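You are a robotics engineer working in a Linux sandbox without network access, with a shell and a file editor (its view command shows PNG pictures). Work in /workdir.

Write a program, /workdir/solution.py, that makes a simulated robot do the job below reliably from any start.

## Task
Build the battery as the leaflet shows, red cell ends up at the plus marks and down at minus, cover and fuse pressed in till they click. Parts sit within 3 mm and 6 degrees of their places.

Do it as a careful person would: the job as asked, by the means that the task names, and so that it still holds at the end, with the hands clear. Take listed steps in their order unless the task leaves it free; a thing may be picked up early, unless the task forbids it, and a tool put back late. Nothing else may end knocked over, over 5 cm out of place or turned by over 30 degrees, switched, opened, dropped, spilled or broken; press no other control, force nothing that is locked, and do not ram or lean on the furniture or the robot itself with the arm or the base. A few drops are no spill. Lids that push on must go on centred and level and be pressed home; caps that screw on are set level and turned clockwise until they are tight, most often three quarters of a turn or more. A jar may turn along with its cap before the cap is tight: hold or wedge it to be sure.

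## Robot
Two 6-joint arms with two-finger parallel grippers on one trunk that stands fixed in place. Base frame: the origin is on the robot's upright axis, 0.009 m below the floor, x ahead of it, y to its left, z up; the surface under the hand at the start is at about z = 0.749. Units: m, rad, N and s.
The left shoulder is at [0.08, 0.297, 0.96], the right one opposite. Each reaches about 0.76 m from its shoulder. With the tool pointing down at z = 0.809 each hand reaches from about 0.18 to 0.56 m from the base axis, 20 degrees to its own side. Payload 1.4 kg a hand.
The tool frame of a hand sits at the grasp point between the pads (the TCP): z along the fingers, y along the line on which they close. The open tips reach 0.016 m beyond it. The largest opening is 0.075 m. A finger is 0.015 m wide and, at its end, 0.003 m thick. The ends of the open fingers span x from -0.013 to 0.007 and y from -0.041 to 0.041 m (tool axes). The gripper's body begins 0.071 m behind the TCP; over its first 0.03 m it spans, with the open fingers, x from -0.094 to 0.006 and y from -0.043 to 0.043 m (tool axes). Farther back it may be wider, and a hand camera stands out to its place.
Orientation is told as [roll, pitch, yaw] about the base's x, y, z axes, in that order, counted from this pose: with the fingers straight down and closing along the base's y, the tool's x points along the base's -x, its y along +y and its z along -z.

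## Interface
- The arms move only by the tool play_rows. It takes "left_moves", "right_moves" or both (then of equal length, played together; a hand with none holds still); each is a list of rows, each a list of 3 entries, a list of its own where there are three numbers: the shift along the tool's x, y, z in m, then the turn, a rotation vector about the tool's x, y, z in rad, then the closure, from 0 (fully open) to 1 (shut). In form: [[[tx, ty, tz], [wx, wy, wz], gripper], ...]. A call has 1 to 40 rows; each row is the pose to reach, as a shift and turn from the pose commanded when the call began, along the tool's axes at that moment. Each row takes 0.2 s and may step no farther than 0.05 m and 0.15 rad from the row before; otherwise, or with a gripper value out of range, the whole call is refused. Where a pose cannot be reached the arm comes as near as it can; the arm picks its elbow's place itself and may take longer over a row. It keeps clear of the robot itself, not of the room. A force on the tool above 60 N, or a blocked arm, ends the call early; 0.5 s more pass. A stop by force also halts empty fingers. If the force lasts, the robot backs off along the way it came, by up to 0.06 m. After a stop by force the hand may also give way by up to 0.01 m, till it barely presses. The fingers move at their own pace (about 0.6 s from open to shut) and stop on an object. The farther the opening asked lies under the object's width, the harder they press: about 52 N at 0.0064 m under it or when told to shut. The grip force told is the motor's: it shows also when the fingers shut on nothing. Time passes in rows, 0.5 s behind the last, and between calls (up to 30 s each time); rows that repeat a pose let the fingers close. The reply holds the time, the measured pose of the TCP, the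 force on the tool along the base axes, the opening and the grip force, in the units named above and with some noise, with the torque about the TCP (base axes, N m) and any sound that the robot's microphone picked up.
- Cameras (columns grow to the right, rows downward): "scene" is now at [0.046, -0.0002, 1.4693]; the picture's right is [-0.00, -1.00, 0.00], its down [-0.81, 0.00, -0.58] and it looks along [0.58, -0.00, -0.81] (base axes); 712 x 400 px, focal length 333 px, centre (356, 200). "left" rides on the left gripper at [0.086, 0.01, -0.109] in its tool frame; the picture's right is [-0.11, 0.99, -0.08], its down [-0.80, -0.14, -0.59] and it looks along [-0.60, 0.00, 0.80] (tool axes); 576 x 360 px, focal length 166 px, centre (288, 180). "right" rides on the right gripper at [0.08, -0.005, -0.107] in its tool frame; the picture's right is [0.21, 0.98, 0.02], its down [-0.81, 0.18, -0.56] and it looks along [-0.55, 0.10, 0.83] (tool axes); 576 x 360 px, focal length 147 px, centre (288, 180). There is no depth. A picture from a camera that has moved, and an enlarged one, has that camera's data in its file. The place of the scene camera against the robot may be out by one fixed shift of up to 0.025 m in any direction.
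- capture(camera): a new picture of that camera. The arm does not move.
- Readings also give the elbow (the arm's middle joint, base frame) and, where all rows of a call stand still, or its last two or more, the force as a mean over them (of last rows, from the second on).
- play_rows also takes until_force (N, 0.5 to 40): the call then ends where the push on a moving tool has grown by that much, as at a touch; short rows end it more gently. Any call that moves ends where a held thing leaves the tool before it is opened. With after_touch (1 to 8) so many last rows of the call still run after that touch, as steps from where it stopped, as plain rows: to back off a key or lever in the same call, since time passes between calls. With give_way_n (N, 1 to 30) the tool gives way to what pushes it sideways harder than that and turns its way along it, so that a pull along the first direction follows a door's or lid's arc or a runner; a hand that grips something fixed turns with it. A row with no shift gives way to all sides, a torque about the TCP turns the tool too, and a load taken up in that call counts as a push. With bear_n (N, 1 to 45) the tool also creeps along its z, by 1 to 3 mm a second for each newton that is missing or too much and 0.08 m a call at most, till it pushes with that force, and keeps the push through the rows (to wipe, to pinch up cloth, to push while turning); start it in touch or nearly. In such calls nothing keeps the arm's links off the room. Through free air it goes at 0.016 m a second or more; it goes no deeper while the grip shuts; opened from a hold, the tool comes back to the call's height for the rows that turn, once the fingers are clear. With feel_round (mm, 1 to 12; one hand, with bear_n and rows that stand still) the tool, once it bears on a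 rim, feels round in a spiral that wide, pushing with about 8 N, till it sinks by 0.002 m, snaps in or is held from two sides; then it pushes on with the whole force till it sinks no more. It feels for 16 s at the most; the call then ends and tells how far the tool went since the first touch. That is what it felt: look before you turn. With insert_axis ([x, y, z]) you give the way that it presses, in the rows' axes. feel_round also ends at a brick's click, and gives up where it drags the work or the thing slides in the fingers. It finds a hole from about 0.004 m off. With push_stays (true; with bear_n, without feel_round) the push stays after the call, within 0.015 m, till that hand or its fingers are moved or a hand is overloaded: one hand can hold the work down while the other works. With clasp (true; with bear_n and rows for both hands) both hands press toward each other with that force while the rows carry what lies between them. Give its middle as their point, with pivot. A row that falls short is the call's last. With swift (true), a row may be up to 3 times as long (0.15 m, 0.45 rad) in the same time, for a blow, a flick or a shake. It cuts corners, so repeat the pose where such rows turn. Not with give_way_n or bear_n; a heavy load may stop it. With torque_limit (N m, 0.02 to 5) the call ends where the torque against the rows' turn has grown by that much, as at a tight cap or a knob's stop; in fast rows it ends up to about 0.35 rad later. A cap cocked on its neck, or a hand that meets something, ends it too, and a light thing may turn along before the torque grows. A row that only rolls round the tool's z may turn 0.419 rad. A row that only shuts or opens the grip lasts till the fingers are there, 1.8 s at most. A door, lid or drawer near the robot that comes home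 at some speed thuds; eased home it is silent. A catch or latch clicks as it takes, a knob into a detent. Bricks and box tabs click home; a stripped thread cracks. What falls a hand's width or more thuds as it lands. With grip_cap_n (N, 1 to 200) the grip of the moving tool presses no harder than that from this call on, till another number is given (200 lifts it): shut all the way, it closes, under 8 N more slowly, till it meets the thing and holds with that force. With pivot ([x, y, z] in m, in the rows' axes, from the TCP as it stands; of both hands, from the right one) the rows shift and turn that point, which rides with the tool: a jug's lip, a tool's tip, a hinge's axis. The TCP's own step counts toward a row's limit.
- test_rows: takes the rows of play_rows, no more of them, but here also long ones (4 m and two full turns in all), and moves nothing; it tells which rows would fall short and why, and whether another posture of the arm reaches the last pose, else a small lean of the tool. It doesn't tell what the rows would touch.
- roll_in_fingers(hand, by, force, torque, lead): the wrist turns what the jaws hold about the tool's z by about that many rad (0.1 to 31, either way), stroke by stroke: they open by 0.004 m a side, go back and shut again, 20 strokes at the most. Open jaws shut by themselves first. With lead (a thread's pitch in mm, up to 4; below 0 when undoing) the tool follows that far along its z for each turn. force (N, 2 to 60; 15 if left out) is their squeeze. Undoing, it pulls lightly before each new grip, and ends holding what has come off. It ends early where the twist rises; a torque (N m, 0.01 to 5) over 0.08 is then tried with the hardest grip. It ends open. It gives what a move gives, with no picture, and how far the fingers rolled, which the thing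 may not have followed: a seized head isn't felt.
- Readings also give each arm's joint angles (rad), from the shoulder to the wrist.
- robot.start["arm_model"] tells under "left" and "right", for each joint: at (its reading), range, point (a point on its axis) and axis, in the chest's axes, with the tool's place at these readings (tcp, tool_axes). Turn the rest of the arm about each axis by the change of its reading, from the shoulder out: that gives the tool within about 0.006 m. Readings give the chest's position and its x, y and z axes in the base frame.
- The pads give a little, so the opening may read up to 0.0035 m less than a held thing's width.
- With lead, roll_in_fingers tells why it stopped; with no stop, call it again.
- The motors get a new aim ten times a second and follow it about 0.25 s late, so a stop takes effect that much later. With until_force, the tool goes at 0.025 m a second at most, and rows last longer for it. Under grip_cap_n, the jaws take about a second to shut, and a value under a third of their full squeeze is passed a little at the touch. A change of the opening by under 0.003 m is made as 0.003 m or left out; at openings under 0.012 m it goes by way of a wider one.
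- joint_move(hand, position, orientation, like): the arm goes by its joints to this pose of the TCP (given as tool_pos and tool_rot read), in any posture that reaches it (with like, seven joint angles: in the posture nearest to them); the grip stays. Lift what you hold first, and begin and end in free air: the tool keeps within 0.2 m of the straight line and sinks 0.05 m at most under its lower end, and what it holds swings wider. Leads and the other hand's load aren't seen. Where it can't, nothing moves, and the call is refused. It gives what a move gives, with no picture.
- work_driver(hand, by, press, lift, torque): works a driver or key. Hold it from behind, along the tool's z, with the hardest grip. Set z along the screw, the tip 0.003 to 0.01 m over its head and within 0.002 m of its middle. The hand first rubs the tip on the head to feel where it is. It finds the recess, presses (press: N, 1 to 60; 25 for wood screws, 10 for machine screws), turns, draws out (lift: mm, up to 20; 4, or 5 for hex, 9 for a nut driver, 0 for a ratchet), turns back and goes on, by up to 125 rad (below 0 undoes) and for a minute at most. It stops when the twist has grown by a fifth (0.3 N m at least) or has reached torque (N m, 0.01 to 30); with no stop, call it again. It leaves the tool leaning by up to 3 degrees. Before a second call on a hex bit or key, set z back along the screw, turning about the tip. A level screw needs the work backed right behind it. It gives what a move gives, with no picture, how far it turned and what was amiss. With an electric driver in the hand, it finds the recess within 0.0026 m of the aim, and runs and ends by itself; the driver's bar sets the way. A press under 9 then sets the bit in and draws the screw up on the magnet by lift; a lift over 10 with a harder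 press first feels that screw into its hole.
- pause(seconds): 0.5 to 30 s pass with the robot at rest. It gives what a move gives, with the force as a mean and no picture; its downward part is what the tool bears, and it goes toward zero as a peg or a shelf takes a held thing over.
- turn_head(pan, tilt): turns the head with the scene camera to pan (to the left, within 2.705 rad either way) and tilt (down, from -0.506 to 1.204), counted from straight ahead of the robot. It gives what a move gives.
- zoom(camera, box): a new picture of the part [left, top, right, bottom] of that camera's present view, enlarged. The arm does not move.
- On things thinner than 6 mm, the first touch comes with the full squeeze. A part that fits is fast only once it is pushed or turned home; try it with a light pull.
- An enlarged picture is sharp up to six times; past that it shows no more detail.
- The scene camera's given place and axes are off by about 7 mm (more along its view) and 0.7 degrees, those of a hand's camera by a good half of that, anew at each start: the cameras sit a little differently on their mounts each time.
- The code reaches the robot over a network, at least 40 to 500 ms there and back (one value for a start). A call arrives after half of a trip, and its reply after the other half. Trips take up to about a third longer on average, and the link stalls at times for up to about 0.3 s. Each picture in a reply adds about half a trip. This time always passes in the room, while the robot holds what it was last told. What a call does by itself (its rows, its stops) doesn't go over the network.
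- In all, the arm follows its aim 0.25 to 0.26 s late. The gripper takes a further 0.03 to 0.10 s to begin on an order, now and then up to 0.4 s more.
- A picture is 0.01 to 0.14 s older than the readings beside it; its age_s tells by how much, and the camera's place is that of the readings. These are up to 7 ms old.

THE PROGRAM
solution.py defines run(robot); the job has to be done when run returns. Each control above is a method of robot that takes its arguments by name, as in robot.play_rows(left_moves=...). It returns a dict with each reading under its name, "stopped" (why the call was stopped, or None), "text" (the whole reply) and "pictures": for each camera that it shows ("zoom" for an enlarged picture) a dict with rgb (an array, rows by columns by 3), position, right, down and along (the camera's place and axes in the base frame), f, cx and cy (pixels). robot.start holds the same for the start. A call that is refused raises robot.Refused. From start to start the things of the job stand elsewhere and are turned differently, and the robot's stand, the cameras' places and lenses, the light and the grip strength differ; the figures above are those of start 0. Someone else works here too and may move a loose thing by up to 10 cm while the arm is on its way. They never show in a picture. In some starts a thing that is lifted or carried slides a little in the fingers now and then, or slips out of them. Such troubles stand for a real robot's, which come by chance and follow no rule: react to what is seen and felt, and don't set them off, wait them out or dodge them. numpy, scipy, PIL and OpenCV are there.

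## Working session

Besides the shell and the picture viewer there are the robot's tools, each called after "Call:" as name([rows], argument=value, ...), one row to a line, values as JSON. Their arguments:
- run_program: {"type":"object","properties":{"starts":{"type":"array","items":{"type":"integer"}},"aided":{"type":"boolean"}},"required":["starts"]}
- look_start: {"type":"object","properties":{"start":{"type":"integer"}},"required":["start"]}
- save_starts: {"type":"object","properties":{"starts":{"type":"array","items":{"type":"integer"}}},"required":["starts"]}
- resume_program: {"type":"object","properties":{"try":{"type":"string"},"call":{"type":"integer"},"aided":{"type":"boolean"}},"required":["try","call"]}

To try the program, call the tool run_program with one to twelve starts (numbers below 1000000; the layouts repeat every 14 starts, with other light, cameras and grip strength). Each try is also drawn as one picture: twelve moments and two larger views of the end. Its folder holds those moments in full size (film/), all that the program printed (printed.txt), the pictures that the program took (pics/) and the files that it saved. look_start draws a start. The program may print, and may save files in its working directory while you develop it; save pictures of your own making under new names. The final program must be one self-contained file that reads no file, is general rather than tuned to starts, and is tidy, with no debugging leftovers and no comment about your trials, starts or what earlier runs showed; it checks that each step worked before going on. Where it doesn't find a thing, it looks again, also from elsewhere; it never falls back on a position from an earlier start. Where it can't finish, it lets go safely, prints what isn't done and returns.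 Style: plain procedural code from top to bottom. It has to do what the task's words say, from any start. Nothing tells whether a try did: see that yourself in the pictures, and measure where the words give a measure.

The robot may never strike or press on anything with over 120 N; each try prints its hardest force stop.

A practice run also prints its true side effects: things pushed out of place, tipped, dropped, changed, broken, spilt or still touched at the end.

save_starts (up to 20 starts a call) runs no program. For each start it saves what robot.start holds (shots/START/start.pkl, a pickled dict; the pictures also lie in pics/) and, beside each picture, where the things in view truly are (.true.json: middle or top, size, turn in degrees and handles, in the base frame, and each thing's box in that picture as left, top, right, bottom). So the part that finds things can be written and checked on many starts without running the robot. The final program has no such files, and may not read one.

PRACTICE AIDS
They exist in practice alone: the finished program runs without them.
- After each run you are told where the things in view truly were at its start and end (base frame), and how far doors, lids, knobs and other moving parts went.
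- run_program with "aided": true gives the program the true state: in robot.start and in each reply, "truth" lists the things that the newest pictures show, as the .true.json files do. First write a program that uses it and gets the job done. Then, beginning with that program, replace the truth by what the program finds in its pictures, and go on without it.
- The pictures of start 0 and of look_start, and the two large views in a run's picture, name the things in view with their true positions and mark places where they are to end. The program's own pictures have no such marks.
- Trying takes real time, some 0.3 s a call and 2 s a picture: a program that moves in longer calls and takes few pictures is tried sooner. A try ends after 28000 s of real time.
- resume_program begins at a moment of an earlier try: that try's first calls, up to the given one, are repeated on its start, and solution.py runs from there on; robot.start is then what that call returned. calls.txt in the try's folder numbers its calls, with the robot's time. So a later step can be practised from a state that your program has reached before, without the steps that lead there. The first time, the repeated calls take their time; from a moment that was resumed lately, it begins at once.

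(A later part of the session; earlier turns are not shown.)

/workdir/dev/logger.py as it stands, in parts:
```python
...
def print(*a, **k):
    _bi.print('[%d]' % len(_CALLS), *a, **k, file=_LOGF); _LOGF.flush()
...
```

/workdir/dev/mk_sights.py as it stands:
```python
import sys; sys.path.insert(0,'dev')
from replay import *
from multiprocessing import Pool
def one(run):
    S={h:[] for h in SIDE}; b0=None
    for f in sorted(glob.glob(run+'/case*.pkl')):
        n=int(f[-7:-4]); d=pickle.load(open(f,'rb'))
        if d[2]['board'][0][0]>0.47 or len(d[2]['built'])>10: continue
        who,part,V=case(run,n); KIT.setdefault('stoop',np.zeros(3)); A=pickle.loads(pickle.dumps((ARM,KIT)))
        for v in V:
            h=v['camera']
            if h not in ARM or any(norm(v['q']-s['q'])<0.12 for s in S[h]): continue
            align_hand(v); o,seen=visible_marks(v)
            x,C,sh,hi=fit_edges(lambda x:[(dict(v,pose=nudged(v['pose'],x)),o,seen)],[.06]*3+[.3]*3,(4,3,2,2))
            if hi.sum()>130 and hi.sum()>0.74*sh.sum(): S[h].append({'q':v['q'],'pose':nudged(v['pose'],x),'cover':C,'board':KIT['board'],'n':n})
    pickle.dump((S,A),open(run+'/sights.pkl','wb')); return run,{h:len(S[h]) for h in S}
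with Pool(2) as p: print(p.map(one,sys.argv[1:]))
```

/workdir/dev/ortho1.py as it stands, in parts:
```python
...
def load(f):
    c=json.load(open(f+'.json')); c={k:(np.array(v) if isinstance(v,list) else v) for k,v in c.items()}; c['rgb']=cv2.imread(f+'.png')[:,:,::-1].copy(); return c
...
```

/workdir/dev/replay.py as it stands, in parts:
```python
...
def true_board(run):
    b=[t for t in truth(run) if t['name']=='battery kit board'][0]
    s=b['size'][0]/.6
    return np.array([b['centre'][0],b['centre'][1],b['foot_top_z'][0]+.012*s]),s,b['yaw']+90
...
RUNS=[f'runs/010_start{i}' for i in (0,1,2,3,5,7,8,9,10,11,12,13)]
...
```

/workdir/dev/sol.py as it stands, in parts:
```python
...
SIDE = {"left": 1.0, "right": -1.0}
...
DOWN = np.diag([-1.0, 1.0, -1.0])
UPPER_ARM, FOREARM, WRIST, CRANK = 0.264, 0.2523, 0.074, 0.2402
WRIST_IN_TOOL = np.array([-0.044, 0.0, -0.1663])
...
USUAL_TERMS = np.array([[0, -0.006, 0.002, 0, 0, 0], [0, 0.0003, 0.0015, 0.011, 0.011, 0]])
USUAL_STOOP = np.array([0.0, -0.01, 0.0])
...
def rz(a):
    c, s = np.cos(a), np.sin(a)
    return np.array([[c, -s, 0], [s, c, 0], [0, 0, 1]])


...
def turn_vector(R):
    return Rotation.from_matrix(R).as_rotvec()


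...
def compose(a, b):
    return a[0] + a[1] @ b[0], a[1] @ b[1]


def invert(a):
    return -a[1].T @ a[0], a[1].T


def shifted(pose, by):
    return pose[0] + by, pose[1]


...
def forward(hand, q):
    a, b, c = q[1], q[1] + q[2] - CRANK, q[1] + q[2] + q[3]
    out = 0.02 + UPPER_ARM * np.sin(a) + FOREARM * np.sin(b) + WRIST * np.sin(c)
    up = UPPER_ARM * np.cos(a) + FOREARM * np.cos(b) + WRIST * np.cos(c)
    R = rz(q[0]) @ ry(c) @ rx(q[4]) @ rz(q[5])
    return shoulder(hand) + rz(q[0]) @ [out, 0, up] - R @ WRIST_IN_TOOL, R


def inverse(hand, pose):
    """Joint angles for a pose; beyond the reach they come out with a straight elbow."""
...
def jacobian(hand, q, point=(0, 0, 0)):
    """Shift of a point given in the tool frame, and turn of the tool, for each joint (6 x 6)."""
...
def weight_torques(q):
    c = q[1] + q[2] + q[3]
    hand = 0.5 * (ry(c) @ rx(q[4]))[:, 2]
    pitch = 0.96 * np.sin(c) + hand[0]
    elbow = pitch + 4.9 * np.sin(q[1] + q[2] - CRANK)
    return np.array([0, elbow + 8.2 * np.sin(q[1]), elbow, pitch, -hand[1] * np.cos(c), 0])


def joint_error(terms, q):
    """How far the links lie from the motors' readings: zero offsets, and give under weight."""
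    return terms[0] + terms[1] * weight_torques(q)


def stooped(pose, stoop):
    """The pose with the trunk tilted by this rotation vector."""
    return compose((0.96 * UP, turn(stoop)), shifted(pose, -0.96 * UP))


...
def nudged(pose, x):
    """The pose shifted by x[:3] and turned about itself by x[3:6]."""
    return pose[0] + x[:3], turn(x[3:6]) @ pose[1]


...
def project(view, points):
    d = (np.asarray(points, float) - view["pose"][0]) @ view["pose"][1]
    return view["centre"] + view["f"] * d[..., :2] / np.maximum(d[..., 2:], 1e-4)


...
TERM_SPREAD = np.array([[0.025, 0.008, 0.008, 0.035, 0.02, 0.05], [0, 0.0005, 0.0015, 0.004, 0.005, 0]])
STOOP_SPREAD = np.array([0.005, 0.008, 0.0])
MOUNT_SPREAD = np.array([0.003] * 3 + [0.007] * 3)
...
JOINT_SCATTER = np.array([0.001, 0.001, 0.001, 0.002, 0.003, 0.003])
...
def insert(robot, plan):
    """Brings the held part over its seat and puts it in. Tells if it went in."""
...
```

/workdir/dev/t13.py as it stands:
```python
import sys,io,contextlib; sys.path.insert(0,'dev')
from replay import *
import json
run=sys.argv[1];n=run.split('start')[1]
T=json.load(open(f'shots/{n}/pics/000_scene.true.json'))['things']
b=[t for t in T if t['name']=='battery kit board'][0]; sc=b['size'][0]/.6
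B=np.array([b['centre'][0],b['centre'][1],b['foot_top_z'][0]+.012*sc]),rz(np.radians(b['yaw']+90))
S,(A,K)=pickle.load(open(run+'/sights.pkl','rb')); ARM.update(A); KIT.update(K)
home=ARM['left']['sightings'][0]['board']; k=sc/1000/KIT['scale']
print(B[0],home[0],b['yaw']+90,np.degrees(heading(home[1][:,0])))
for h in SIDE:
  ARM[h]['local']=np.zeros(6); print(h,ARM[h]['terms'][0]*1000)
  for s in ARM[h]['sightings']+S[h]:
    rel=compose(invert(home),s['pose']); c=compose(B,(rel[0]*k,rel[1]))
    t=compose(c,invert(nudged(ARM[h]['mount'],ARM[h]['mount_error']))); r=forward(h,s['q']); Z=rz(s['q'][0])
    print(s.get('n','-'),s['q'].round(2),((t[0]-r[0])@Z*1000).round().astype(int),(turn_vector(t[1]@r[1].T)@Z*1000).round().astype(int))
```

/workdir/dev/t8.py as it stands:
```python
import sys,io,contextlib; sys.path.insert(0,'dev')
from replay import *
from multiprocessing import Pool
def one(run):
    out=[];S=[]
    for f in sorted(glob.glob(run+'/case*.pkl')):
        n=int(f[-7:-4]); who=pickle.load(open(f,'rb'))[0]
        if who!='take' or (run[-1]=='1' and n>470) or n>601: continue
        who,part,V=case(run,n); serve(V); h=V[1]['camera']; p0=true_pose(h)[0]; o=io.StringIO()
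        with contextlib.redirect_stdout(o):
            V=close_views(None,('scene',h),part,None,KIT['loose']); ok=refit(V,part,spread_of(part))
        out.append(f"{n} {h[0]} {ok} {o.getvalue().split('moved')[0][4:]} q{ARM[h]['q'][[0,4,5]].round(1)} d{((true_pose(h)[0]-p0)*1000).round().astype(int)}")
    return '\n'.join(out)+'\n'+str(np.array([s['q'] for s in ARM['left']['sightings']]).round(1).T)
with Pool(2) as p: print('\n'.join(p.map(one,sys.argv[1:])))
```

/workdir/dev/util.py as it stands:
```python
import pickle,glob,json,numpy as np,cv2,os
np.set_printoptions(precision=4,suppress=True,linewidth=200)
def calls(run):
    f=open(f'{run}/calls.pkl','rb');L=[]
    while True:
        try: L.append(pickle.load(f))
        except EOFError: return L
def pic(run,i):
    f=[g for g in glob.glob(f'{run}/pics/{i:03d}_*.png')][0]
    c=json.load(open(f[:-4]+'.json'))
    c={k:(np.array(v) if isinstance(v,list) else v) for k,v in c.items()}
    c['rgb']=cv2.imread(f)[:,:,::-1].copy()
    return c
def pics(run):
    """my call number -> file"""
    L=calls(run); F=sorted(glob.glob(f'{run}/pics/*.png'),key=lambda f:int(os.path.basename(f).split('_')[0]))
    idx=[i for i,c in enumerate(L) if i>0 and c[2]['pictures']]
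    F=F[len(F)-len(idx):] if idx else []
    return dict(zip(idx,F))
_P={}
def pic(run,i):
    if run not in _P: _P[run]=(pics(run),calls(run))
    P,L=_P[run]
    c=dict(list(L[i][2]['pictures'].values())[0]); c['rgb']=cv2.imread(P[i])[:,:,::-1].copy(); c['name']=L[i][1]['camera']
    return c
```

```bash
cd /workdir && python3 - <<'E'
s=open('dev/t13.py').read()
s=s.replace("""b=[t for t in T if t['name']=='battery kit board'][0]; sc=b['size'][0]/.6
B=np.array([b['centre'][0],b['centre'][1],b['foot_top_z'][0]+.012*sc]),rz(np.radians(b['yaw']+90))""","""b=[t for t in T if t['name']=='battery base'][0]; sc=float(sys.argv[2]); R=rz(np.radians(b['yaw']+90))
B=np.array([b['centre'][0],b['centre'][1],b['foot_top_z'][0]])-R[:,1]*.005*sc,R""")
open('dev/t13.py','w').write(s)
E
python3 dev/t13.py runs/028_start4 1.032;python3 dev/t13.py runs/028_start1 0.955
```

```text
[ 0.5643 -0.0052  0.75  ] [0.5494 0.0196 0.7512] 3.0 5.198479369926597
left [ 36.8668  -9.4762   9.5774  86.6751 -27.2373 -35.2257]
- [-0.45  0.22  1.83  1.09  0.    0.55] [-7  9  5] [ 29 105  35]
- [-0.67  0.28  1.75  0.81  0.02 -0.57] [-8 14 -6] [ 25 113  42]
- [-0.69  0.6   1.37  0.57  0.01 -0.89] [ -6  15 -16] [  8 117  44]
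- [-0.42  0.44  1.55  0.75  0.46  0.78] [ -7   9 -12] [ 19 132  36]
- [-0.41  0.15  1.42  1.06 -0.   -0.01] [ -8   5 -10] [ 12 113  39]
- [ 0.71 -0.04  1.85  1.18  0.6   1.32] [-13 -11  -5] [ 27 132  32]
- [-0.55  0.03  2.02  0.99  0.03  0.52] [-9 12  3] [ 26 112  36]
- [-0.8   0.11  1.94  0.69  0.01 -0.62] [-10  16  -9] [ 12 113  40]
- [-0.78  0.41  1.62  0.39  0.   -0.91] [ -7  15 -19] [  1 116  43]
- [-0.5   0.23  1.8   0.56  0.46  0.77] [ -7  11 -16] [ 12 131  40]
- [-0.51 -0.06  1.62  0.96 -0.   -0.02] [ -7   9 -16] [ -2 114  34]
- [ 0.68 -0.03  1.84  1.09  0.63  1.36] [-12 -12 -11] [ 19 134  32]
123 [-0.79  0.46  1.78  0.62  0.03  0.05] [-12  16  -4] [ 18 116  37]
132 [-0.68  0.72  1.13  1.01  0.04  0.1 ] [-12  13  -5] [ 24 110  39]
136 [-0.68  0.78  1.25  0.83  0.04  0.1 ] [-12  13  -5] [ 25 113  38]
148 [ 0.68 -0.03  1.81  1.12  0.63  1.36] [-12  -9  -8] [ 25 134  36]
154 [-0.9   0.36  1.92  0.57  0.01 -0.06] [-13  17  -3] [ 22 120  41]
163 [-0.75  0.89  0.84  1.13  0.03  0.03] [-16  11  -6] [ 15 127  38]
167 [-0.74  0.96  0.94  0.97  0.03  0.04] [-16  11  -4] [ 25 123  40]
185 [-0.57  0.46  1.77  0.63  0.02  0.  ] [-9 12 -3] [ 22 112  40]
194 [-0.67  0.65  1.24  1.02  0.16  0.89] [-12  17  -4] [ 27 123  41]
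198 [-0.68  0.71  1.37  0.84  0.15  0.88] [-12  16  -4] [ 22 120  37]
220 [-0.46  0.22  2.13  0.34 -0.04 -0.14] [-7 10 -7] [ 13 115  38]
229 [-0.69  0.64  1.27  0.88  0.29  0.84] [-11  18 -10] [ 17 131  40]
233 [-0.71  0.72  1.36  0.72  0.25  0.83] [-12  17  -8] [ 13 127  36]
250 [-0.44  0.19  2.15  0.52 -0.   -0.13] [-8  9 -2] [ 24 112  43]
260 [-0.8   0.96  0.7   1.21  0.15  0.75] [-21  13  -6] [ 18 124  43]
264 [-0.8   0.99  0.83  1.02  0.14  0.74] [-19  12 -10] [  7 126  33]
295 [-0.68  0.79  1.    1.25  0.03  0.1 ] [-11  13   0] [ 29 114  40]
332 [-0.76  0.77  1.23  0.87  0.03  0.02] [-13  15  -4] [ 31 112  40]
360 [-0.82  0.91  0.75  1.19  0.02 -0.04] [-19  14  -6] [ 18 115  39]
381 [-0.6   0.25  2.05  0.74  0.03 -0.03] [-9 13  4] [ 29 118  40]
390 [-0.72  0.87  0.86  1.31  0.03  0.06] [-13  12   0] [ 34 127  40]
394 [-0.72  0.95  0.92  1.17  0.03  0.06] [-14  10   0] [ 29 129  32]
444 [-0.7   1.1   0.68  1.27  0.06 -0.69] [-19   9  -3] [ 21 137  42]
right [ 43.8542  -3.8532   2.5439 -13.5659  -9.6724  85.4712]
- [ 0.43  0.22  1.83  1.09 -0.01 -0.57] [-5 -2  2] [  2  -7 -84]
- [ 0.66  0.28  1.75  0.81 -0.02  0.57] [-4  0  2] [ 20   1 -77]
- [ 0.68  0.6   1.36  0.58 -0.02  0.89] [-5  0  2] [ 44   2 -60]
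- [ 0.42  0.43  1.55  0.74 -0.46 -0.79] [-6 -1  2] [ 25  39 -60]
- [ 0.41  0.16  1.43  1.07 -0.    0.01] [-4  3  3] [ 43   1 -60]
- [-0.71 -0.04  1.86  1.18 -0.6  -1.32] [ 2 -5  3] [ 21  42 -65]
- [ 0.5   0.05  2.02  1.08 -0.   -0.54] [-5 -2  3] [  0  -4 -81]
- [0.75 0.14 1.92 0.79 0.02 0.6 ] [-5  1  1] [ 29  -1 -73]
- [0.73 0.44 1.6  0.5  0.05 0.88] [-3  3 -1] [ 51  15 -53]
- [ 0.45  0.24  1.8   0.65 -0.42 -0.79] [-7 -1  1] [ 30  34 -60]
- [ 0.46 -0.04  1.63  1.06  0.05  0.  ] [-3 -1  0] [ 54  -4 -60]
- [-0.75 -0.07  1.86  1.19 -0.59 -1.4 ] [ 2 -4  2] [ 24  39 -64]
132 [-0.75 -0.07  1.86  1.19 -0.59 -1.41] [ 3 -3  1] [ 25  41 -60]
476 [ 0.76  0.98  0.86  1.31 -0.   -0.93] [-8  0  0] [-16 -12 -81]
[ 0.5684 -0.0538  0.75  ] [ 0.5601 -0.0555  0.7491] 5.0 5.129932314128841
left [ 2.6707  5.3818  4.3112 11.9053 16.9859 12.6168]
- [-0.5   0.32  1.69  1.12  0.    0.5 ] [-3  6  2] [-14  28  -8]
- [-0.7   0.39  1.6   0.85  0.01 -0.6 ] [-7  7 -2] [ -3  32 -15]
- [-0.7   0.74  1.15  0.66 -0.   -0.91] [-7  7 -5] [ -1  37 -22]
- [-0.46  0.53  1.41  0.77  0.45  0.74] [-3  6 -3] [  0  27 -18]
- [-0.46  0.25  1.31  1.08 -0.02 -0.06] [-4  4 -2] [ -3  36 -18]
- [ 0.72 -0.04  1.85  1.2   0.6   1.34] [1 0 5] [-18  20 -10]
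- [-0.65  0.11  1.95  1.06 -0.01  0.34] [-6  7  2] [-9 30 -9]
- [-0.86  0.22  1.8   0.78 -0.05 -0.77] [-9  6 -2] [ -5  35 -17]
- [-0.84  0.53  1.45  0.53 -0.09 -1.03] [-7  3 -8] [  4  46 -25]
- [-0.58  0.29  1.74  0.6   0.38  0.61] [-5  6 -4] [  5  28 -17]
- [-0.6   0.03  1.54  1.04 -0.1  -0.19] [-5  7 -6] [ -9  36 -23]
- [ 0.71 -0.05  1.85  1.17  0.58  1.31] [ 3 -2  2] [-20  22 -14]
116 [ 0.71 -0.05  1.85  1.17  0.58  1.31] [ 1 -3 -1] [-23  21 -12]
209 [-0.63  0.38  1.95  0.43 -0.04 -0.1 ] [-6  8 -1] [ -8  38 -17]
221 [-0.78  0.89  0.88  1.08  0.22  0.67] [-5 12 -4] [-10  37 -13]
225 [-0.81  0.95  0.99  0.93  0.18  0.65] [-7 11 -4] [-13  35 -16]
274 [-0.52  0.41  1.84  0.69 -0.01  0.01] [-6  7  1] [-12  38 -11]
283 [-0.79  0.81  0.98  1.15 -0.02 -0.1 ] [-6  9 -2] [-15  45 -13]
287 [-0.79  0.86  1.11  0.97 -0.02 -0.09] [-6  9 -1] [-11  47 -13]
307 [-0.54  0.25  2.07  0.61 -0.01 -0.01] [-6  7  2] [-10  32 -11]
317 [-0.84  0.98  0.66  1.27  0.01  0.11] [-4 12 -3] [-19  58 -16]
321 [-0.85  1.07  0.72  1.17  0.01  0.1 ] [-7 11 -5] [-23  56 -19]
right [-3.9174 -0.177   6.1948 14.2002  4.1924 75.1645]
- [ 0.34  0.23  1.8   1.11 -0.   -0.66] [-6 -1  3] [ -8  27 -84]
- [ 0.57  0.26  1.78  0.8  -0.04  0.48] [-3 -2  0] [  6  39 -84]
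- [ 0.61  0.58  1.4   0.56 -0.05  0.83] [-2 -5 -3] [ 30  41 -72]
- [ 0.34  0.45  1.51  0.8  -0.49 -0.87] [-6 -2 -3] [ 10  69 -71]
- [ 0.31  0.16  1.41  1.07 -0.04 -0.08] [-4  2 -2] [ 30  37 -69]
- [-0.71 -0.04  1.85  1.19 -0.6  -1.32] [-7  0  1] [  6  72 -71]
- [ 0.39 -0.04  2.09  1.06 -0.01 -0.69] [-6  0  5] [-13  31 -84]
- [ 0.68  0.02  2.03  0.76 -0.02  0.5 ] [-3 -1  0] [  9  37 -82]
- [ 0.69  0.32  1.75  0.43 -0.01  0.82] [-2 -2 -4] [ 32  41 -69]
- [ 0.38  0.18  1.86  0.67 -0.48 -0.9 ] [-5 -3 -3] [ 18  73 -66]
- [ 0.35 -0.11  1.67  1.04 -0.03 -0.11] [-3  1 -3] [ 38  39 -65]
- [-0.7  -0.05  1.84  1.17 -0.6  -1.39] [-7  0  0] [ 10  71 -68]
107 [ 0.83  0.54  1.68  0.71 -0.01 -0.03] [-6 -3 -1] [  7  35 -78]
116 [ 0.62  0.67  1.26  1.01 -0.01 -0.07] [-4 -2 -4] [ 23  36 -71]
120 [ 0.62  0.74  1.34  0.86 -0.01 -0.06] [-5 -1 -1] [ -8  40 -81]
135 [-0.71 -0.05  1.86  1.16 -0.61 -1.4 ] [-7 -1 -1] [  9  73 -69]
141 [0.95 0.58 1.62 0.75 0.06 0.35] [-6 -3 -1] [  1  28 -79]
149 [0.53 0.59 1.37 0.98 0.02 0.1 ] [-3  0 -1] [  5  39 -79]
153 [0.52 0.68 1.45 0.83 0.02 0.1 ] [-4  0  1] [ -2  37 -81]
174 [ 0.8   0.92  1.05  1.14 -0.01 -0.06] [-4 -3 -1] [ -3  45 -77]
184 [ 0.72  0.88  0.92  1.3  -0.01 -0.75] [-5 -2 -3] [-10  50 -73]
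188 [ 0.73  0.94  1.02  1.14 -0.01 -0.74] [-7 -5 -1] [  1  34 -80]
252 [ 0.52  0.57  1.44  1.04 -0.18 -1.21] [-7 -3 -1] [-12  49 -77]
256 [ 0.52  0.62  1.57  0.84 -0.16 -1.21] [-7 -5  1] [ -8  41 -81]
349 [0.52 0.32 1.76 0.69 0.05 0.09] [-5  3 -1] [ 10  33 -74]
353 [0.5  0.38 1.9  0.48 0.02 0.08] [-5  0  0] [ 11  29 -77]
413 [ 0.56  0.52  1.47  0.94 -0.02 -0.13] [-5  2 -1] [-10  41 -79]
417 [ 0.56  0.58  1.59  0.77 -0.02 -0.12] [-5  0  1] [ -5  33 -76]
448 [ 0.68  0.72  1.35  1.04 -0.02 -1.05] [-7 -5  1] [-25  38 -78]
```

```bash
cd /workdir && python3 - <<'E'
s=open('dev/t13.py').read()
s=s[:s.index("    print(s.get('n'")]+"""    w=lambda p:p[0]+p[1]@WRIST_IN_TOOL
    e=turn_vector(t[1]@r[1].T)@Z; c=s['q'][1:4].sum()
    d=w(t)-w(r)-Z@[np.cos(c),0,-np.sin(c)]*WRIST*(inverse(h,t)[1:4].sum()-c)
    print(s.get('n','-'),s['q'].round(2),(d*1000).round().astype(int),(d@Z*1000).round().astype(int),((inverse(h,t)-s['q'])*1000).round().astype(int))
"""
open('dev/t14.py','w').write(s.replace('for h in SIDE:','for h in ["left"]:'))
E
python3 dev/t14.py runs/028_start4 1.032; python3 - <<'E'
import sys; sys.path.insert(0,'/workdir/dev')
from replay import *
L=calls('/workdir/runs/028_start4')
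for i in (20,120,160,257,261,357,441):
  for j in range(i,0,-1):
    r=L[j][2]
    if 'left_tool_pos' in r:
        R = Rotation.from_euler("xyz", r["left_tool_rot"]).as_matrix() @ DOWN
        print(j,inverse('left',(np.array(r['left_tool_pos']),R)).round(3),r['left_joint angles'],r['left_elbow'],r['chest position']);break
E
```

```text
[ 0.5643 -0.0052  0.75  ] [0.5494 0.0196 0.7512] 3.0 5.198479369926597
left [ 36.8668  -9.4762   9.5774  86.6751 -27.2373 -35.2257]
- [-0.45  0.22  1.83  1.09  0.    0.55] [20 -3  0] [19  6  0] [ 19  71 -86 121 -29 -18]
- [-0.67  0.28  1.75  0.81  0.02 -0.57] [20 -3 -3] [18 10 -3] [ 27  70 -80 123 -29  -8]
- [-0.69  0.6   1.37  0.57  0.01 -0.89] [20 -3 -3] [18 11 -3] [  23   79 -113  151  -19  -14]
- [-0.42  0.44  1.55  0.75  0.46  0.78] [22 -4 -4] [21  5 -4] [  12   88 -112  148  -26  -18]
- [-0.41  0.15  1.42  1.06 -0.   -0.01] [18 -6 -2] [18  2 -2] [  5  73 -76 116 -25 -26]
- [ 0.71 -0.04  1.85  1.18  0.6   1.32] [20 -3 -3] [ 13 -15  -3] [-54  50 -38  66 -32 -99]
- [-0.55  0.03  2.02  0.99  0.03  0.52] [21 -2  0] [19  9  0] [ 31  71 -75 116 -28  -4]
- [-0.8   0.11  1.94  0.69  0.01 -0.62] [20 -2 -3] [15 13 -3] [ 39  60 -56 108 -14   4]
- [-0.78  0.41  1.62  0.39  0.   -0.91] [19 -2 -4] [15 12 -4] [ 27  62 -73 126 -12 -11]
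- [-0.5   0.23  1.8   0.56  0.46  0.77] [20 -3 -4] [19  7 -4] [ 19  77 -79 127 -22 -13]
- [-0.51 -0.06  1.62  0.96 -0.   -0.02] [20 -2 -5] [18  8 -5] [ 27  66 -43  92  -3  -7]
- [ 0.68 -0.03  1.84  1.09  0.63  1.36] [19 -5 -6] [ 12 -16  -6] [ -54   49  -24   52  -33 -100]
123 [-0.79  0.46  1.78  0.62  0.03  0.05] [21 -2 -3] [17 14 -3] [ 34  64 -85 136 -20   2]
132 [-0.68  0.72  1.13  1.01  0.04  0.1 ] [17 -3 -3] [15  9 -3] [  18   76 -115  149  -30  -15]
136 [-0.68  0.78  1.25  0.83  0.04  0.1 ] [18 -3 -3] [16  8 -3] [  18   76 -121  158  -30  -14]
148 [ 0.68 -0.03  1.81  1.12  0.63  1.36] [19 -3 -2] [ 13 -14  -2] [-47  50 -39  70 -38 -94]
154 [-0.9   0.36  1.92  0.57  0.01 -0.06] [20 -4 -1] [16 14 -1] [ 37  58 -76 138 -24   1]
163 [-0.75  0.89  0.84  1.13  0.03  0.03] [17 -4 -5] [15  9 -5] [  18  113 -190  203  -20  -16]
167 [-0.74  0.96  0.94  0.97  0.03  0.04] [15 -4 -2] [14  7 -2] [  14   91 -161  192  -31  -20]
185 [-0.57  0.46  1.77  0.63  0.02  0.  ] [20 -2 -2] [18  9 -2] [ 22  67 -94 139 -27 -12]
194 [-0.67  0.65  1.24  1.02  0.16  0.89] [22 -2 -3] [19 12 -3] [  26   90 -138  169  -31  -10]
198 [-0.68  0.71  1.37  0.84  0.15  0.88] [22 -2 -2] [18 12 -2] [  27   79 -125  165  -25   -7]
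220 [-0.46  0.22  2.13  0.34 -0.04 -0.14] [21 -3 -1] [21  7 -1] [ 20  73 -90 133 -20 -12]
229 [-0.69  0.64  1.27  0.88  0.29  0.84] [24 -2 -3] [20 14 -3] [  30   94 -141  177  -21   -5]
233 [-0.71  0.72  1.36  0.72  0.25  0.83] [23 -1 -3] [18 14 -3] [  30   83 -131  174  -16   -2]
250 [-0.44  0.19  2.15  0.52 -0.   -0.13] [19 -3  0] [19  5  0] [ 17  66 -82 129 -30 -20]
260 [-0.8   0.96  0.7   1.21  0.15  0.75] [14  1 -4] [ 9 10 -4] [  20   82 -140  179  -24  -18]
264 [-0.8   0.99  0.83  1.02  0.14  0.74] [16 -1 -7] [12 11 -7] [  20   91 -144  178  -11  -10]
295 [-0.68  0.79  1.    1.25  0.03  0.1 ] [19 -3 -3] [16 10 -3] [  20   98 -161  176  -32  -18]
332 [-0.76  0.77  1.23  0.87  0.03  0.02] [18 -2 -3] [14 10 -3] [  22   71 -112  153  -35  -11]
360 [-0.82  0.91  0.75  1.19  0.02 -0.04] [14  1 -4] [ 9 11 -4] [  22   70 -111  155  -22  -12]
381 [-0.6   0.25  2.05  0.74  0.03 -0.03] [22 -3  1] [19 10  1] [ 30  66 -91 142 -31  -8]
390 [-0.72  0.87  0.86  1.31  0.03  0.06] [19 -6 -3] [18  8 -3] [  15  141 -246  232  -36  -23]
394 [-0.72  0.95  0.92  1.17  0.03  0.06] [17 -6 -4] [17  6 -4] [  13  117 -204  215  -30  -18]
444 [-0.7   1.1   0.68  1.27  0.06 -0.69] [14 -3 -5] [13  7 -5] [  13  154 -279  261  -22  -28]
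20 [-0.446  0.219  1.832  1.091  0.004  0.552] [0.447, 0.22, 0.0, 1.831, 1.093, 1.567, -0.552] [0.1301, 0.2671, 1.2181] [0.0001, 0.0001, 0.9598]
115 [ 0.678 -0.032  1.843  1.093  0.633  1.362] [-0.677, -0.033, 0.0, 1.843, 1.093, 0.939, -1.36] [0.0688, 0.3067, 1.2238] [0.0001, 0.0001, 0.9598]
160 [-0.752  0.888  0.839  1.131  0.034  0.029] [0.752, 0.888, 0.0, 0.838, 1.131, 1.536, -0.028] [0.2239, 0.146, 1.1261] [0.0001, 0.0001, 0.9598]
257 [-0.803  0.955  0.706  1.206  0.155  0.75 ] [0.803, 0.956, 0.0, 0.703, 1.208, 1.417, -0.75] [0.224, 0.1298, 1.1121] [0.0001, 0.0001, 0.9598]
261 [-0.801  0.984  0.836  1.015  0.141  0.74 ] [0.801, 0.986, 0.0, 0.833, 1.018, 1.431, -0.738] [0.2271, 0.1271, 1.106] [0.0001, 0.0001, 0.9598]
357 [-0.823  0.913  0.752  1.196  0.024 -0.039] [0.824, 0.911, 0.0, 0.756, 1.194, 1.548, 0.038] [0.2149, 0.1321, 1.1219] [0.0001, 0.0001, 0.9598]
441 [-0.698  1.096  0.678  1.274  0.056 -0.689] [0.698, 1.096, 0.0, 0.677, 1.274, 1.515, 0.689] [0.2548, 0.136, 1.081] [0.0, 0.0001, 0.9598]
```

```bash
cd /workdir
ls dev runs/010_start0 runs/027_start1/*.pkl | grep -v "case\|state" | tr '\n' ' '; cat dev/t_cal9.py 2>/dev/null | head -40
```

```text
runs/027_start1/calls.pkl  dev: 8_handle_pinch.bak cal1.pkl cal1.py cal2.py e1.py e1run.py e2run.py e3run.py e4run.py e5run.py e6run.py e7run.py e8run.py e9run.py ed.py fr.py fr2.py fr3.py geo.py keep.pkl kin.py kp.py logger.py mk_scenes.py mk_sights.py ortho1.py replay.py resume.py scenes.pkl sights.pkl sights7.pkl sol.py src_c5 survey.py survey2.py survey3.py t1.py t10.py t11.py t12.py t13.py t14.py t2.py t3.py t4.py t5.py t6.py t7.py t8.py t9.py t_cal.py t_cal10.py t_cal2.py t_cal3.py t_cal4.py t_cal5.py t_cal6.py t_cal7.py t_cal8.py t_cal9.py t_find.py t_geo1.py t_geo2.py t_geo3.py t_geo4.py t_keep.py t_plan.py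 util.py vis0.py x.py  runs/010_start0: calls.pkl calls.txt film film.png log.txt loose.pkl pics printed.txt scene.pkl solution.py from replay import *
from multiprocessing import Pool
D=pickle.load(open('dev/sights7.pkl','rb'))
np.set_printoptions(suppress=True,linewidth=200)
def one(a):
    R,out,A,h=a; ARM.update(A); arm=A[h]; S=[]; txt=f'{R[-2:]} {h[0]}'
    for s in out[h]+[dict(s,way=np.zeros(6)) for s in arm['sightings']]:
        if all(norm(s['q']-t['q'])>0.15 for t in S): S.append(s)
    W=[]
    for s in S:
        J=jacobian(h,s['q'],arm['mount'][0])*JOINT_SCATTER
        W.append(np.linalg.inv(np.linalg.cholesky(2*s['cover']+J@J.T)))
    U=USUAL_TERMS.copy(); U[1,4]=0.011
    TS=TERM_SPREAD.copy(); TS[1,4]=0.004
    for name,rows in (('base',{}),('tilt',{2:[0,0,0,.01,.01,0]}),('shift',{2:[.004]*3+[0]*3}),('gain',{1:[.015]*6}),('lash',{0:[0,.005,0,.01,.01,0]}),('sin',{3:[.01]*6,4:[.01]*6})):
        extra=np.zeros((5,6))
        for k,v in rows.items(): extra[k]=v
        spread=np.r_[TS.ravel(),extra.ravel(),MOUNT_SPREAD,.002,.002,.002]; free=spread>0
        def full(y):
            x=np.zeros(len(spread)); x[free]=y*spread[free]; return x
        def mis(y):
            x=full(y); T=x[:42].reshape(7,6); m=nudged(arm['mount'],x[42:48]); o=[]; B=turn(T[4,3:])
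            for s,w in zip(S,W):
                q=s['q']+joint_error(U+T[:2],s['q'])+T[2]*np.tanh(weight_torques(s['q'])/0.03)-0.002*s['way']+T[3]*(s['q']-[0,.5,1.5,1,0,0])+T[5]*np.sin(s['q'])+T[6]*np.cos(s['q'])
                a=compose(forward(h,q),m); b=s['pose']; a=shoulder(h)+T[4,:3]+B@(a[0]-shoulder(h)),B@a[1]
                o.append(w@np.r_[a[0]-b[0]-x[48:51],turn_vector(a[1]@b[1].T)])
            o+=[(project({'pose':m,'f':1,'centre':0},e)-s)/0.002 for e,s in arm['tips']]
            return np.concatenate(o+[y])
        r=least_squares(mis,np.zeros(free.sum()),loss='soft_l1',f_scale=3); T=(full(r.x)*1000).round()[:42].reshape(7,6).astype(int)
        txt+=f" | {name} {r.cost:.0f} "+''.join(str(T[2+k][extra[k]>0]) for k in rows if name!='sin')
    return txt+f' n={len(S)}'
with Pool(2) as p: print('\n'.join(p.map(one,[(*d,h) for d in D for h in SIDE])))
```

```bash
cd /workdir && python3 dev/mk_sights.py runs/027_start1 runs/027_start2 runs/027_start4 runs/027_start6 2>&1 | tail -3; cat > dev/mk_true.py <<'E'
from replay import *
import json
SC={}
D=[]
for run in RUNS:
    A,K,V=pickle.load(open(run+'/scene.pkl','rb')); p,sc,yaw=true_board(run); B=p,rz(np.radians(yaw)); k=sc/1000/K['scale']; SC[int(run.split('start')[1])]=sc
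    out={}
    for h in SIDE:
        out[h]=dict(mount=A[h]['mount'],tips=A[h]['tips'],S=[])
        for s in A[h]['sightings']:
            rel=compose(invert(K['board']),s['pose']); out[h]['S'].append(dict(q=s['q'],pose=compose(B,(rel[0]*k,rel[1])),cover=s['cover'],near=0))
    D.append((run[5:],B,out))
SC[4]=SC[6]=1.032
for run in glob.glob('runs/02[78]_*'):
    n=int(run.split('start')[1]); sc=SC[n]
    b=[t for t in json.load(open(f'shots/{n}/pics/000_scene.true.json'))['things'] if t['name']=='battery base'][0]; R=rz(np.radians(b['yaw']+90))
    B=np.array([b['centre'][0],b['centre'][1],b['foot_top_z'][0]])-R[:,1]*.005*sc,R
    S,(A,K)=pickle.load(open(run+'/sights.pkl','rb')); home=A['left']['sightings'][0].get('board',K['home']); k=sc/1000/K['scale']
    out={}
    for h in SIDE:
        out[h]=dict(mount=A[h]['mount'],tips=A[h]['tips'],S=[])
        for i,s in enumerate(A[h]['sightings']+S[h]):
            if 'board' not in s: continue
            rel=compose(invert(home),s['pose']); out[h]['S'].append(dict(q=s['q'],pose=compose(B,(rel[0]*k,rel[1])),cover=s['cover'],near=int(s['board'][0][0]<.47)))
    D.append((run[5:],B,out))
print(SC,[(d[0],[len(d[2][h]['S']) for h in SIDE]) for d in D])
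pickle.dump(D,open('dev/true.pkl','wb'))
E
python3 dev/mk_true.py
```

```text
    raise self._value
FileNotFoundError: [Errno 2] No such file or directory: 'runs/027_start6/case003.pkl'Traceback (most recent call last):
  File "/workdir/dev/mk_true.py", line 16, in <module>
    b=[t for t in json.load(open(f'shots/{n}/pics/000_scene.true.json'))['things'] if t['name']=='battery base'][0]; R=rz(np.radians(b['yaw']+90))
      ~~~~~~~~~~~~~~~~~~~~~~~~~~~~~~~~~~~~~~~~~~~~~~~~~~~~~~~~~~~~~~~~~~~~~~~~~~~~~~~~~~~~~~~~~~~~~~~~~~~~~~~~~~^^^
IndexError: list index out of range
```

```bash
cd /workdir && sed -i "s/n=int(f\[-7:-4\])/n=int(f.split('case')[1][:-4])/" dev/mk_sights.py dev/t8.py && python3 dev/mk_sights.py runs/027_start6 2>&1 | tail -1; python3 - <<'E'
s=open('/workdir/dev/mk_true.py').read()
s=s.replace("""b=[t for t in json.load(open(f'shots/{n}/pics/000_scene.true.json'))['things'] if t['name']=='battery base'][0];""","""b=[t for f in glob.glob(f'shots/{n}/pics/*.true.json') for t in json.load(open(f))['things'] if t['name']=='battery base']
    if not b: print('no truth',run); continue
    b=b[0];""")
open('/workdir/dev/mk_true.py','w').write(s)
E
python3 dev/mk_true.py
```

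```text
[('runs/027_start6', {'left': 28, 'right': 14})]
no truth runs/027_start6
{0: 1.0383333333333333, 1: 0.955, 2: 1.0416666666666667, 3: 0.9933333333333333, 5: 1.0316666666666667, 7: 1.0316666666666667, 8: 1.0316666666666667, 9: 1.0316666666666667, 10: 1.0316666666666667, 11: 1.0316666666666667, 12: 1.02, 13: 1.0050000000000001, 4: 1.032, 6: 1.032} [('010_start0', [7, 9]), ('010_start1', [7, 10]), ('010_start2', [7, 9]), ('010_start3', [8, 6]), ('010_start5', [8, 9]), ('010_start7', [8, 8]), ('010_start8', [8, 8]), ('010_start9', [6, 8]), ('010_start10', [8, 9]), ('010_start11', [6, 9]), ('010_start12', [3, 6]), ('010_start13', [7, 9]), ('028_start1', [22, 29]), ('027_start4', [23, 7]), ('027_start1', [6, 15]), ('028_start4', [35, 14]), ('027_start2', [14, 9])]
```

```bash
cd /workdir && cat > dev/t_cal11.py <<'E'
from replay import *
from multiprocessing import Pool
D=pickle.load(open('dev/true.pkl','rb'))
TS=np.array([[0.008,0.008,0.008,0.06,0.05,0.06],TERM_SPREAD[1]])
def fit(d,h,mode,TS=TS,stoop=STOOP_SPREAD,us=USUAL_STOOP):
    name,B,A=d; arm=A[h]; S=arm['S']; W=[]; G=[]
    for s in S:
        J=jacobian(h,s['q'],arm['mount'][0])*JOINT_SCATTER
        W.append(np.linalg.inv(np.linalg.cholesky(2*s['cover']+J@J.T)))
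        J=jacobian(h,s['q'])
        if mode[0]=='d6': w=np.r_[1,1,1,[mode[2]]*3]; J=J*w[:,None]; G.append((J.T@np.linalg.inv(J@J.T+mode[1]**2*np.eye(6)))[:,:3])
        else: G.append(np.zeros((6,3)))
    spread=np.r_[TS.ravel(),MOUNT_SPREAD,[.02*(mode[0]!='none')]*3,.0005,.0005,.0005,.005,.002,.002,.005,stoop]; free=spread>0
    def full(y):
        x=np.zeros(len(spread)); x[free]=y*spread[free]; return x
    def mis(y):
        x=full(y); T=x[:12].reshape(2,6); m=nudged(arm['mount'],x[12:18]); o=[]
        for s,w,g in zip(S,W,G):
            q=s['q']+g@x[18:21]; q=q+joint_error(USUAL_TERMS+T,q)
            a=compose(shifted(stooped(forward(h,q),us+x[28:]),x[18:21]*(mode[0]=='const')),m)
            an=x[24]+s['near']*x[27]
            b=B[0]+x[21:24]+s['near']*np.r_[x[25:27],0]+rz(an)@(s['pose'][0]-B[0]),rz(an)@s['pose'][1]
            o.append(w@np.r_[a[0]-b[0],turn_vector(a[1]@b[1].T)])
        o+=[(project({'pose':m,'f':1,'centre':0},e)-s)/0.002 for e,s in arm['tips']]
        return np.concatenate(o+[y])
    r=least_squares(mis,np.zeros(free.sum()),loss='soft_l1',f_scale=3,ftol=1e-4)
    return r.cost,full(r.x),r
MODES=[('none',),('const',),('d6',.001,1),('d6',.02,1),('d6',.03,1),('d6',.05,1),('d6',.03,.3)]
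def one(a):
    d,h=a; R=[fit(d,h,m) for m in MODES]; x=R[4][1]*1000
    return [r[0] for r in R],x,f"{d[0]} {h[0]} {len(d[2][h]['S'])} {np.round([r[0] for r in R]).astype(int)} off{x[:6].round().astype(int)} shift{x[18:21].round().astype(int)} st{x[28:30].round().astype(int)}"
if __name__=='__main__':
    with Pool(2) as p: R=p.map(one,[(d,h) for d in D for h in SIDE])
    for r in R: print(r[2])
    print(np.sum([r[0] for r in R],0)); X=np.array([r[1] for r in R]); print(X.mean(0).round(1),X.std(0).round(1),sep='\n'); np.save('dev/X.npy',X)
E
time python3 dev/t_cal11.py
```

```text
010_start0 l 7 [23 15 15 15 15 16 15] off[ 3  1 -1 18  1 -3] shift[ 7 -1 -4] st[ 6 -6]
010_start0 r 9 [24 23 23 23 23 23 23] off[ -1   8   2 -22   5  24] shift[-1  0  1] st[-2 -6]
010_start1 l 7 [28 17 17 17 17 17 17] off[ 4  2 -2 27 23 11] shift[10  4 -5] st[ 6 -5]
010_start1 r 10 [42 25 25 25 25 25 25] off[-6  7 -2 25  2 75] shift[ 7  0 -2] st[ 0 -3]
010_start2 l 7 [13 12 12 12 12 12 12] off[  3   2   0 -17  36  39] shift[ 2  3 -1] st[ 6 -5]
010_start2 r 9 [73 22 22 22 22 23 22] off[-12   7  -2  57 -27  84] shift[15 -3 -4] st[-9 -4]
010_start3 l 8 [20 19 19 19 18 18 18] off[  3   2   0  -6 -11  16] shift[ 0 -3 -1] st[1 0]
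010_start3 r 6 [15 14 13 13 13 13 13] off[ -1   8   3 -26 -14 -75] shift[-3  1  2] st[-2  1]
010_start5 l 8 [33 22 21 21 21 21 21] off[  5   0   2  18  17 -74] shift[ 9  4 -5] st[ 2 -8]
010_start5 r 9 [25 22 22 22 22 22 22] off[ -7   7   0   4 -21  -7] shift[ 3  0 -2] st[-3 -4]
010_start7 l 8 [36 22 22 23 23 23 23] off[  2   1   5  34  22 -53] shift[13  6 -5] st[ 5 -5]
010_start7 r 8 [38 18 18 18 18 18 18] off[ -1   9   3 -43   9   2] shift[-8  2  2] st[-3 -1]
010_start8 l 8 [15 14 14 14 14 15 14] off[ -2   2   1 -14  -6  35] shift[0 0 1] st[2 0]
010_start8 r 8 [45 15 15 15 15 16 15] off[-7  5  3 18 -6 19] shift[9 1 0] st[-4  1]
010_start9 l 6 [79 14 14 14 14 15 15] off[ -1   3   0 -89  41 -22] shift[-17  10  -1] st[ 6 -7]
010_start9 r 8 [19 16 16 16 16 16 16] off[-10   6   5 -24  -3  21] shift[-3  3  4] st[-1  3]
010_start10 l 8 [18 17 17 17 17 17 17] off[  0   7   3 -18  -9   7] shift[-1 -1  0] st[ 3 -7]
010_start10 r 9 [159  29  28  29  30  35  31] off[ -6   7  -1  99 -14   3] shift[27  0 -4] st[-5 -2]
010_start11 l 6 [16 14 14 14 14 14 14] off[ 7  3  4 -3 11 -7] shift[ 4  0 -1] st[ 5 -4]
010_start11 r 9 [20 19 19 19 19 19 19] off[  9   5   7  -9  20 107] shift[ 2 -3 -2] st[  0 -10]
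010_start12 l 3 [31  7  7  7  7  7  7] off[  3   1   1  56 -18  -9] shift[13 -6 -6] st[ 5 -8]
010_start12 r 6 [20 14 14 14 14 14 14] off[  5   7   8 -41  20  -7] shift[-6  1  2] st[-2 -5]
010_start13 l 7 [37 20 20 20 20 21 20] off[  8   2   0  34  28 -12] shift[12  1 -6] st[ 7 -8]
010_start13 r 9 [25 24 23 23 23 24 23] off[  -3    7    3  -25  -18 -131] shift[-1  3  3] st[-1  3]
028_start1 l 22 [101  84  84  84  85  86  85] off[ 4 12  0 18 22 17] shift[8 4 1] st[ 4 -2]
028_start1 r 29 [103  85  85  85  85  86  86] off[-5 13  0 17  3 77] shift[5 0 2] st[-1 -2]
027_start4 l 23 [177 137 116 118 121 129 134] off[ -5   5  -2 110 -28 -43] shift[23 -4 -4] st[1 0]
027_start4 r 7 [23 21 21 20 20 20 20] off[  7   8   5 -24  -7  93] shift[ 1 -8  2] st[-1 -6]
027_start1 l 6 [15  9  9  9  9  9  9] off[ 7  6  3 17 20 18] shift[10  4  3] st[0 2]
027_start1 r 15 [57 52 52 53 53 54 53] off[-3 14 -2 21  2 75] shift[5 3 2] st[-1  3]
028_start4 l 35 [383 238 175 174 174 185 200] off[ -1   6 -10 116 -27 -40] shift[24 -6 -4] st[0 3]
028_start4 r 14 [53 35 35 34 34 35 35] off[  5  11   0 -18  -9  88] shift[-1 -8  1] st[-1 -7]
027_start2 l 14 [41 35 35 35 36 36 36] off[  1   3  -2 -20  26  40] shift[-2  3  6] st[-5  3]
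027_start2 r 9 [45 33 34 33 33 33 34] off[ -5  10   2  48 -25  89] shift[14 -3 -4] st[ -3 -13]
[1849.953  1160.343  1076.9974 1078.5711 1084.2722 1117.3139 1127.9929]
[-0.   5.9  1.1  9.9  1.9 13.5  0.   0.2  0.2 -1.1  1.8  0.  -0.8 -0.4  0.8  1.3 -5.4  0.4  5.3  0.3 -0.9 -0.  -0.  -0.  -0.  -0.  -0.  -0.2  0.4 -3.3  0. ]
[ 5.3  3.6  3.2 43.1 19.  53.1  0.   0.2  0.4  1.9  1.4  0.   2.8  2.3  3.   3.1  5.7  3.2  9.1  3.9  3.1  0.   0.   0.   2.   0.4  0.3  0.8  3.7  4.1  0. ]
real	0m41.246s
user	1m14.271s
sys	0m0.097s
```

```bash
cd /workdir && cat > dev/t_cal12.py <<'E'
from replay import *
from multiprocessing import Pool
D=pickle.load(open('dev/true.pkl','rb'))
# empirical Bayes over per-arm parameters
names=['off']*6+['give']*6+['mount']*6+['shift']*3+['stoop']*2+['lash']*6+['gain']*6
def fit(a):
    d,h,mu,sd=a
    name,B,A=d; arm=A[h]; S=arm['S']; W=[]; G=[]; sg=SIDE[h]
    for s in S:
        J=jacobian(h,s['q'],arm['mount'][0])*JOINT_SCATTER
        W.append(np.linalg.inv(np.linalg.cholesky(2*s['cover']+J@J.T)))
        J=jacobian(h,s['q']); G.append((J.T@np.linalg.inv(J@J.T+.01**2*np.eye(6)))[:,:3])
    n=len(mu); spread=np.r_[sd,.0005,.0005,.0005,.005,.002,.002,.005,.002]; free=spread>0; mu=np.r_[mu,np.zeros(8)]
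    TQ=[weight_torques(s['q']) for s in S]
    def full(y):
        x=mu.copy(); x[free]+=y*spread[free]; return x
    def mis(y):
        x=full(y); T=x[:12].reshape(2,6); m=nudged(arm['mount'],x[12:18]); o=[]; z=x[n:]
        sh=x[18:21]+[.22*x[3],.16*x[4],-.04*x[3]]
        for s,w,g,tq in zip(S,W,G,TQ):
            q=s['q']+g@sh+T[0]+T[1]*tq+x[23:29]*np.tanh(tq/.05)+x[29:35]*(s['q']-[0,.5,1.5,1,0,0])
            a=compose(stooped(forward(h,q),[x[21]*sg,x[22],0]),m)
            an=z[3]+s['near']*z[6]
            b=B[0]+z[:3]+s['near']*np.r_[z[4:6],0]+(1+z[7])*rz(an)@(s['pose'][0]-B[0]),rz(an)@s['pose'][1]
            o.append(w@np.r_[a[0]-b[0],turn_vector(a[1]@b[1].T)])
        o+=[(project({'pose':m,'f':1,'centre':0},e)-s)/0.002 for e,s in arm['tips']]
        return np.concatenate(o+[y])
    r=least_squares(mis,np.zeros(free.sum()),loss='soft_l1',f_scale=3,ftol=1e-4)
    H=r.jac.T@r.jac; v=np.zeros(len(spread)); v[free]=np.diag(np.linalg.inv(H))
    return r.cost+.5*np.linalg.slogdet(H)[1],full(r.x)[:n],v[:n],r.fun[:6*len(S)].reshape(-1,6)
mu=np.r_[USUAL_TERMS.ravel(),np.zeros(23)]
sd=np.r_[.008,.008,.008,.045,.025,.055,TERM_SPREAD[1],MOUNT_SPREAD,.004,.004,.004,.005,.008,0,.003,0,.005,.005,0,[.01]*6]
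if __name__=='__main__':
  for k in sys.argv[1:]: sd[np.array(names)==k]=0
  with Pool(2) as p:
    for it in range(7):
        R=p.map(fit,[(d,h,mu,sd) for d in D for h in SIDE if d[0][:3]!='027' or d[0][-1]=='2'])
        X=np.array([r[1] for r in R]); V=np.array([r[2] for r in R]); info=np.maximum((1-V).mean(0),.25)
        new=np.sqrt(X.var(0)/info); mu=mu+(X.mean(0)-mu)/np.maximum(info,.6); sd=np.where(sd>0,np.maximum(new,.6*sd),0)
        print(round(sum(r[0] for r in R)),end=' ',flush=True)
  print(np.vstack([r[3] for r in R]).std(0))
  for k in dict.fromkeys(names): i=np.array(names)==k; print(k,(mu[i]*1000).round(1),(sd[i]*1000).round(1))
E
time python3 dev/t_cal12.py; python3 dev/t_cal12.py stoop lash gain; python3 dev/t_cal12.py lash gain
```

```text
2104 1891 1802 1760 1743 1736 1732 [0.8415 0.9187 0.942  0.8639 0.8828 0.939 ]
off [ 0.6  2.7  1.8  5.7  2.6 11.4] [ 3.2  0.3  0.2 40.9 19.4 51.2]
give [ 0.   0.6  1.6  9.4 11.6  0. ] [0.  0.  0.  0.1 0.1 0. ]
mount [-0.7 -0.2  1.   1.5 -5.8  0.4] [3.  2.4 3.1 2.9 5.2 0.4]
shift [ 3.1 -0.2 -0.2] [1.2 1.9 0.3]
stoop [  2.7 -15.3] [1.7 1. ]
lash [0.  1.2 0.  1.  2.3 0. ] [0.  0.1 0.  0.1 0.1 0. ]
gain [-2.6 -1.7  0.6  1.3 -6.3 -0.6] [1.6 0.3 2.  2.3 0.3 0.3]
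2173 2066 2031 2010 1994 1990 1989 [0.8607 1.0252 1.1077 1.1325 0.9706 1.2004]
off [ 0.6 -5.3  0.4  8.4  2.3 11.7] [ 5.2  0.3  0.4 40.6 16.7 50.2]
give [ 0.   0.7  1.4 10.5 24.4  0. ] [ 0.   0.2  0.   1.4 28.   0. ]
mount [-0.5 -0.2  1.4  1.2 -8.3  0.7] [3.  2.4 3.1 3.  5.2 0.4]
shift [ 1.9 -0.3  2.6] [0.8 2.6 0.1]
stoop [0. 0.] [0. 0.]
lash [0. 0. 0. 0. 0. 0.] [0. 0. 0. 0. 0. 0.]
gain [0. 0. 0. 0. 0. 0.] [0. 0. 0. 0. 0. 0.]
1986 1839 1797 1784 1779 1775 1774 [0.8254 0.9582 0.9734 0.8458 0.9247 0.9963]
off [ 0.5  1.6  2.1  7.3  2.1 10.8] [ 4.   0.3  2.6 41.1 18.9 51.3]
give [ 0.   0.5  1.9  8.9 16.   0. ] [0.  0.1 0.  0.4 0.1 0. ]
mount [-0.7 -0.1  0.8  1.6 -5.5  0.7] [2.9 2.4 3.1 3.  5.2 0.5]
shift [ 3.5 -0.1 -0.6] [0.9 2.  0.3]
stoop [  2.7 -14.8] [1.6 1.7]
lash [0. 0. 0. 0. 0. 0.] [0. 0. 0. 0. 0. 0.]
gain [0. 0. 0. 0. 0. 0.] [0. 0. 0. 0. 0. 0.]
real	0m46.052s
user	1m12.707s
sys	0m0.126s
```

```bash
cd /workdir && python3 - <<'E'
import numpy as np
np.set_printoptions(suppress=True,precision=3)
X=np.load('dev/X.npy')
for k in (0,1):
    x=X[k::2]; A=np.c_[x[:,3:6],np.ones(len(x))]; c=np.linalg.lstsq(A,x[:,18:21],rcond=None)[0]; print(c.T,(x[:,18:21]-A@c).std(0))
s=open('dev/t_cal12.py').read()
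s=s.replace("+['lash']*6+['gain']*6","+['rule']*6+['loss']*1")
s=s.replace("sh=x[18:21]+[.22*x[3],.16*x[4],-.04*x[3]]","sh=x[18:21]+[x[23]*x[3]+sg*x[27]*x[4],x[24]*x[4]+x[25]*x[5]+sg*x[28]*x[3],x[26]*x[3]]")
s=s.replace("q=s['q']+g@sh+T[0]+T[1]*tq+x[23:29]*np.tanh(tq/.05)+x[29:35]*(s['q']-[0,.5,1.5,1,0,0])","""q=s['q']; out=rz(q[0])[:,0]
            q=inverse(h,shifted(forward(h,q),sh-out*x[29]*(sh@out/max(q[2]-CRANK,.3))**2))+T[0]+T[1]*tq""")
s=s.replace("np.zeros(23)]","np.zeros(6),.003,0,0,.0027,-.015,.22,.16,0,-.04,0,0,3.75]").replace("0,.003,0,.005,.005,0,[.01]*6]",".02,.02,.02,.02,.02,.02,1]")
s=s.replace("range(7)","range(10)")
open('dev/t_cal13.py','w').write(s)
E
python3 dev/t_cal13.py
```

```text
[[ 0.22   0.081  0.006  2.431]
 [-0.024  0.161 -0.033  0.045]
 [-0.023 -0.011  0.055 -1.216]] [1.352 1.501 2.295]
[[ 0.225 -0.009 -0.003  3.195]
 [ 0.037  0.127 -0.042  1.194]
 [-0.046  0.022 -0.007  0.646]] [1.371 2.216 1.579]
1929 1820 1779 1763 1756 1752 1749 1748 1746 1746 [0.8266 0.9741 0.9604 0.8589 0.9211 1.006 ]
off [ 0.8  1.5  3.8  5.2  2.1 10.8] [ 3.6  0.1  0.1 40.5 18.7 51.2]
give [ 0.   0.6  2.   8.9 16.   0. ] [0.  0.1 0.  0.  0.  0. ]
mount [-0.7 -0.1  0.8  1.7 -5.4  0.7] [2.9 2.4 3.1 3.1 5.3 0.1]
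shift [ 4.1 -0.2 -0.4] [1.1 1.9 0.1]
stoop [  2.6 -15. ] [0.2 0.8]
rule [221.5 159.6  -5.3 -41.    1.8  -1.5] [0.1 0.1 0.1 0.1 0.1 0.1]
loss [3892.2] [9.9]
```

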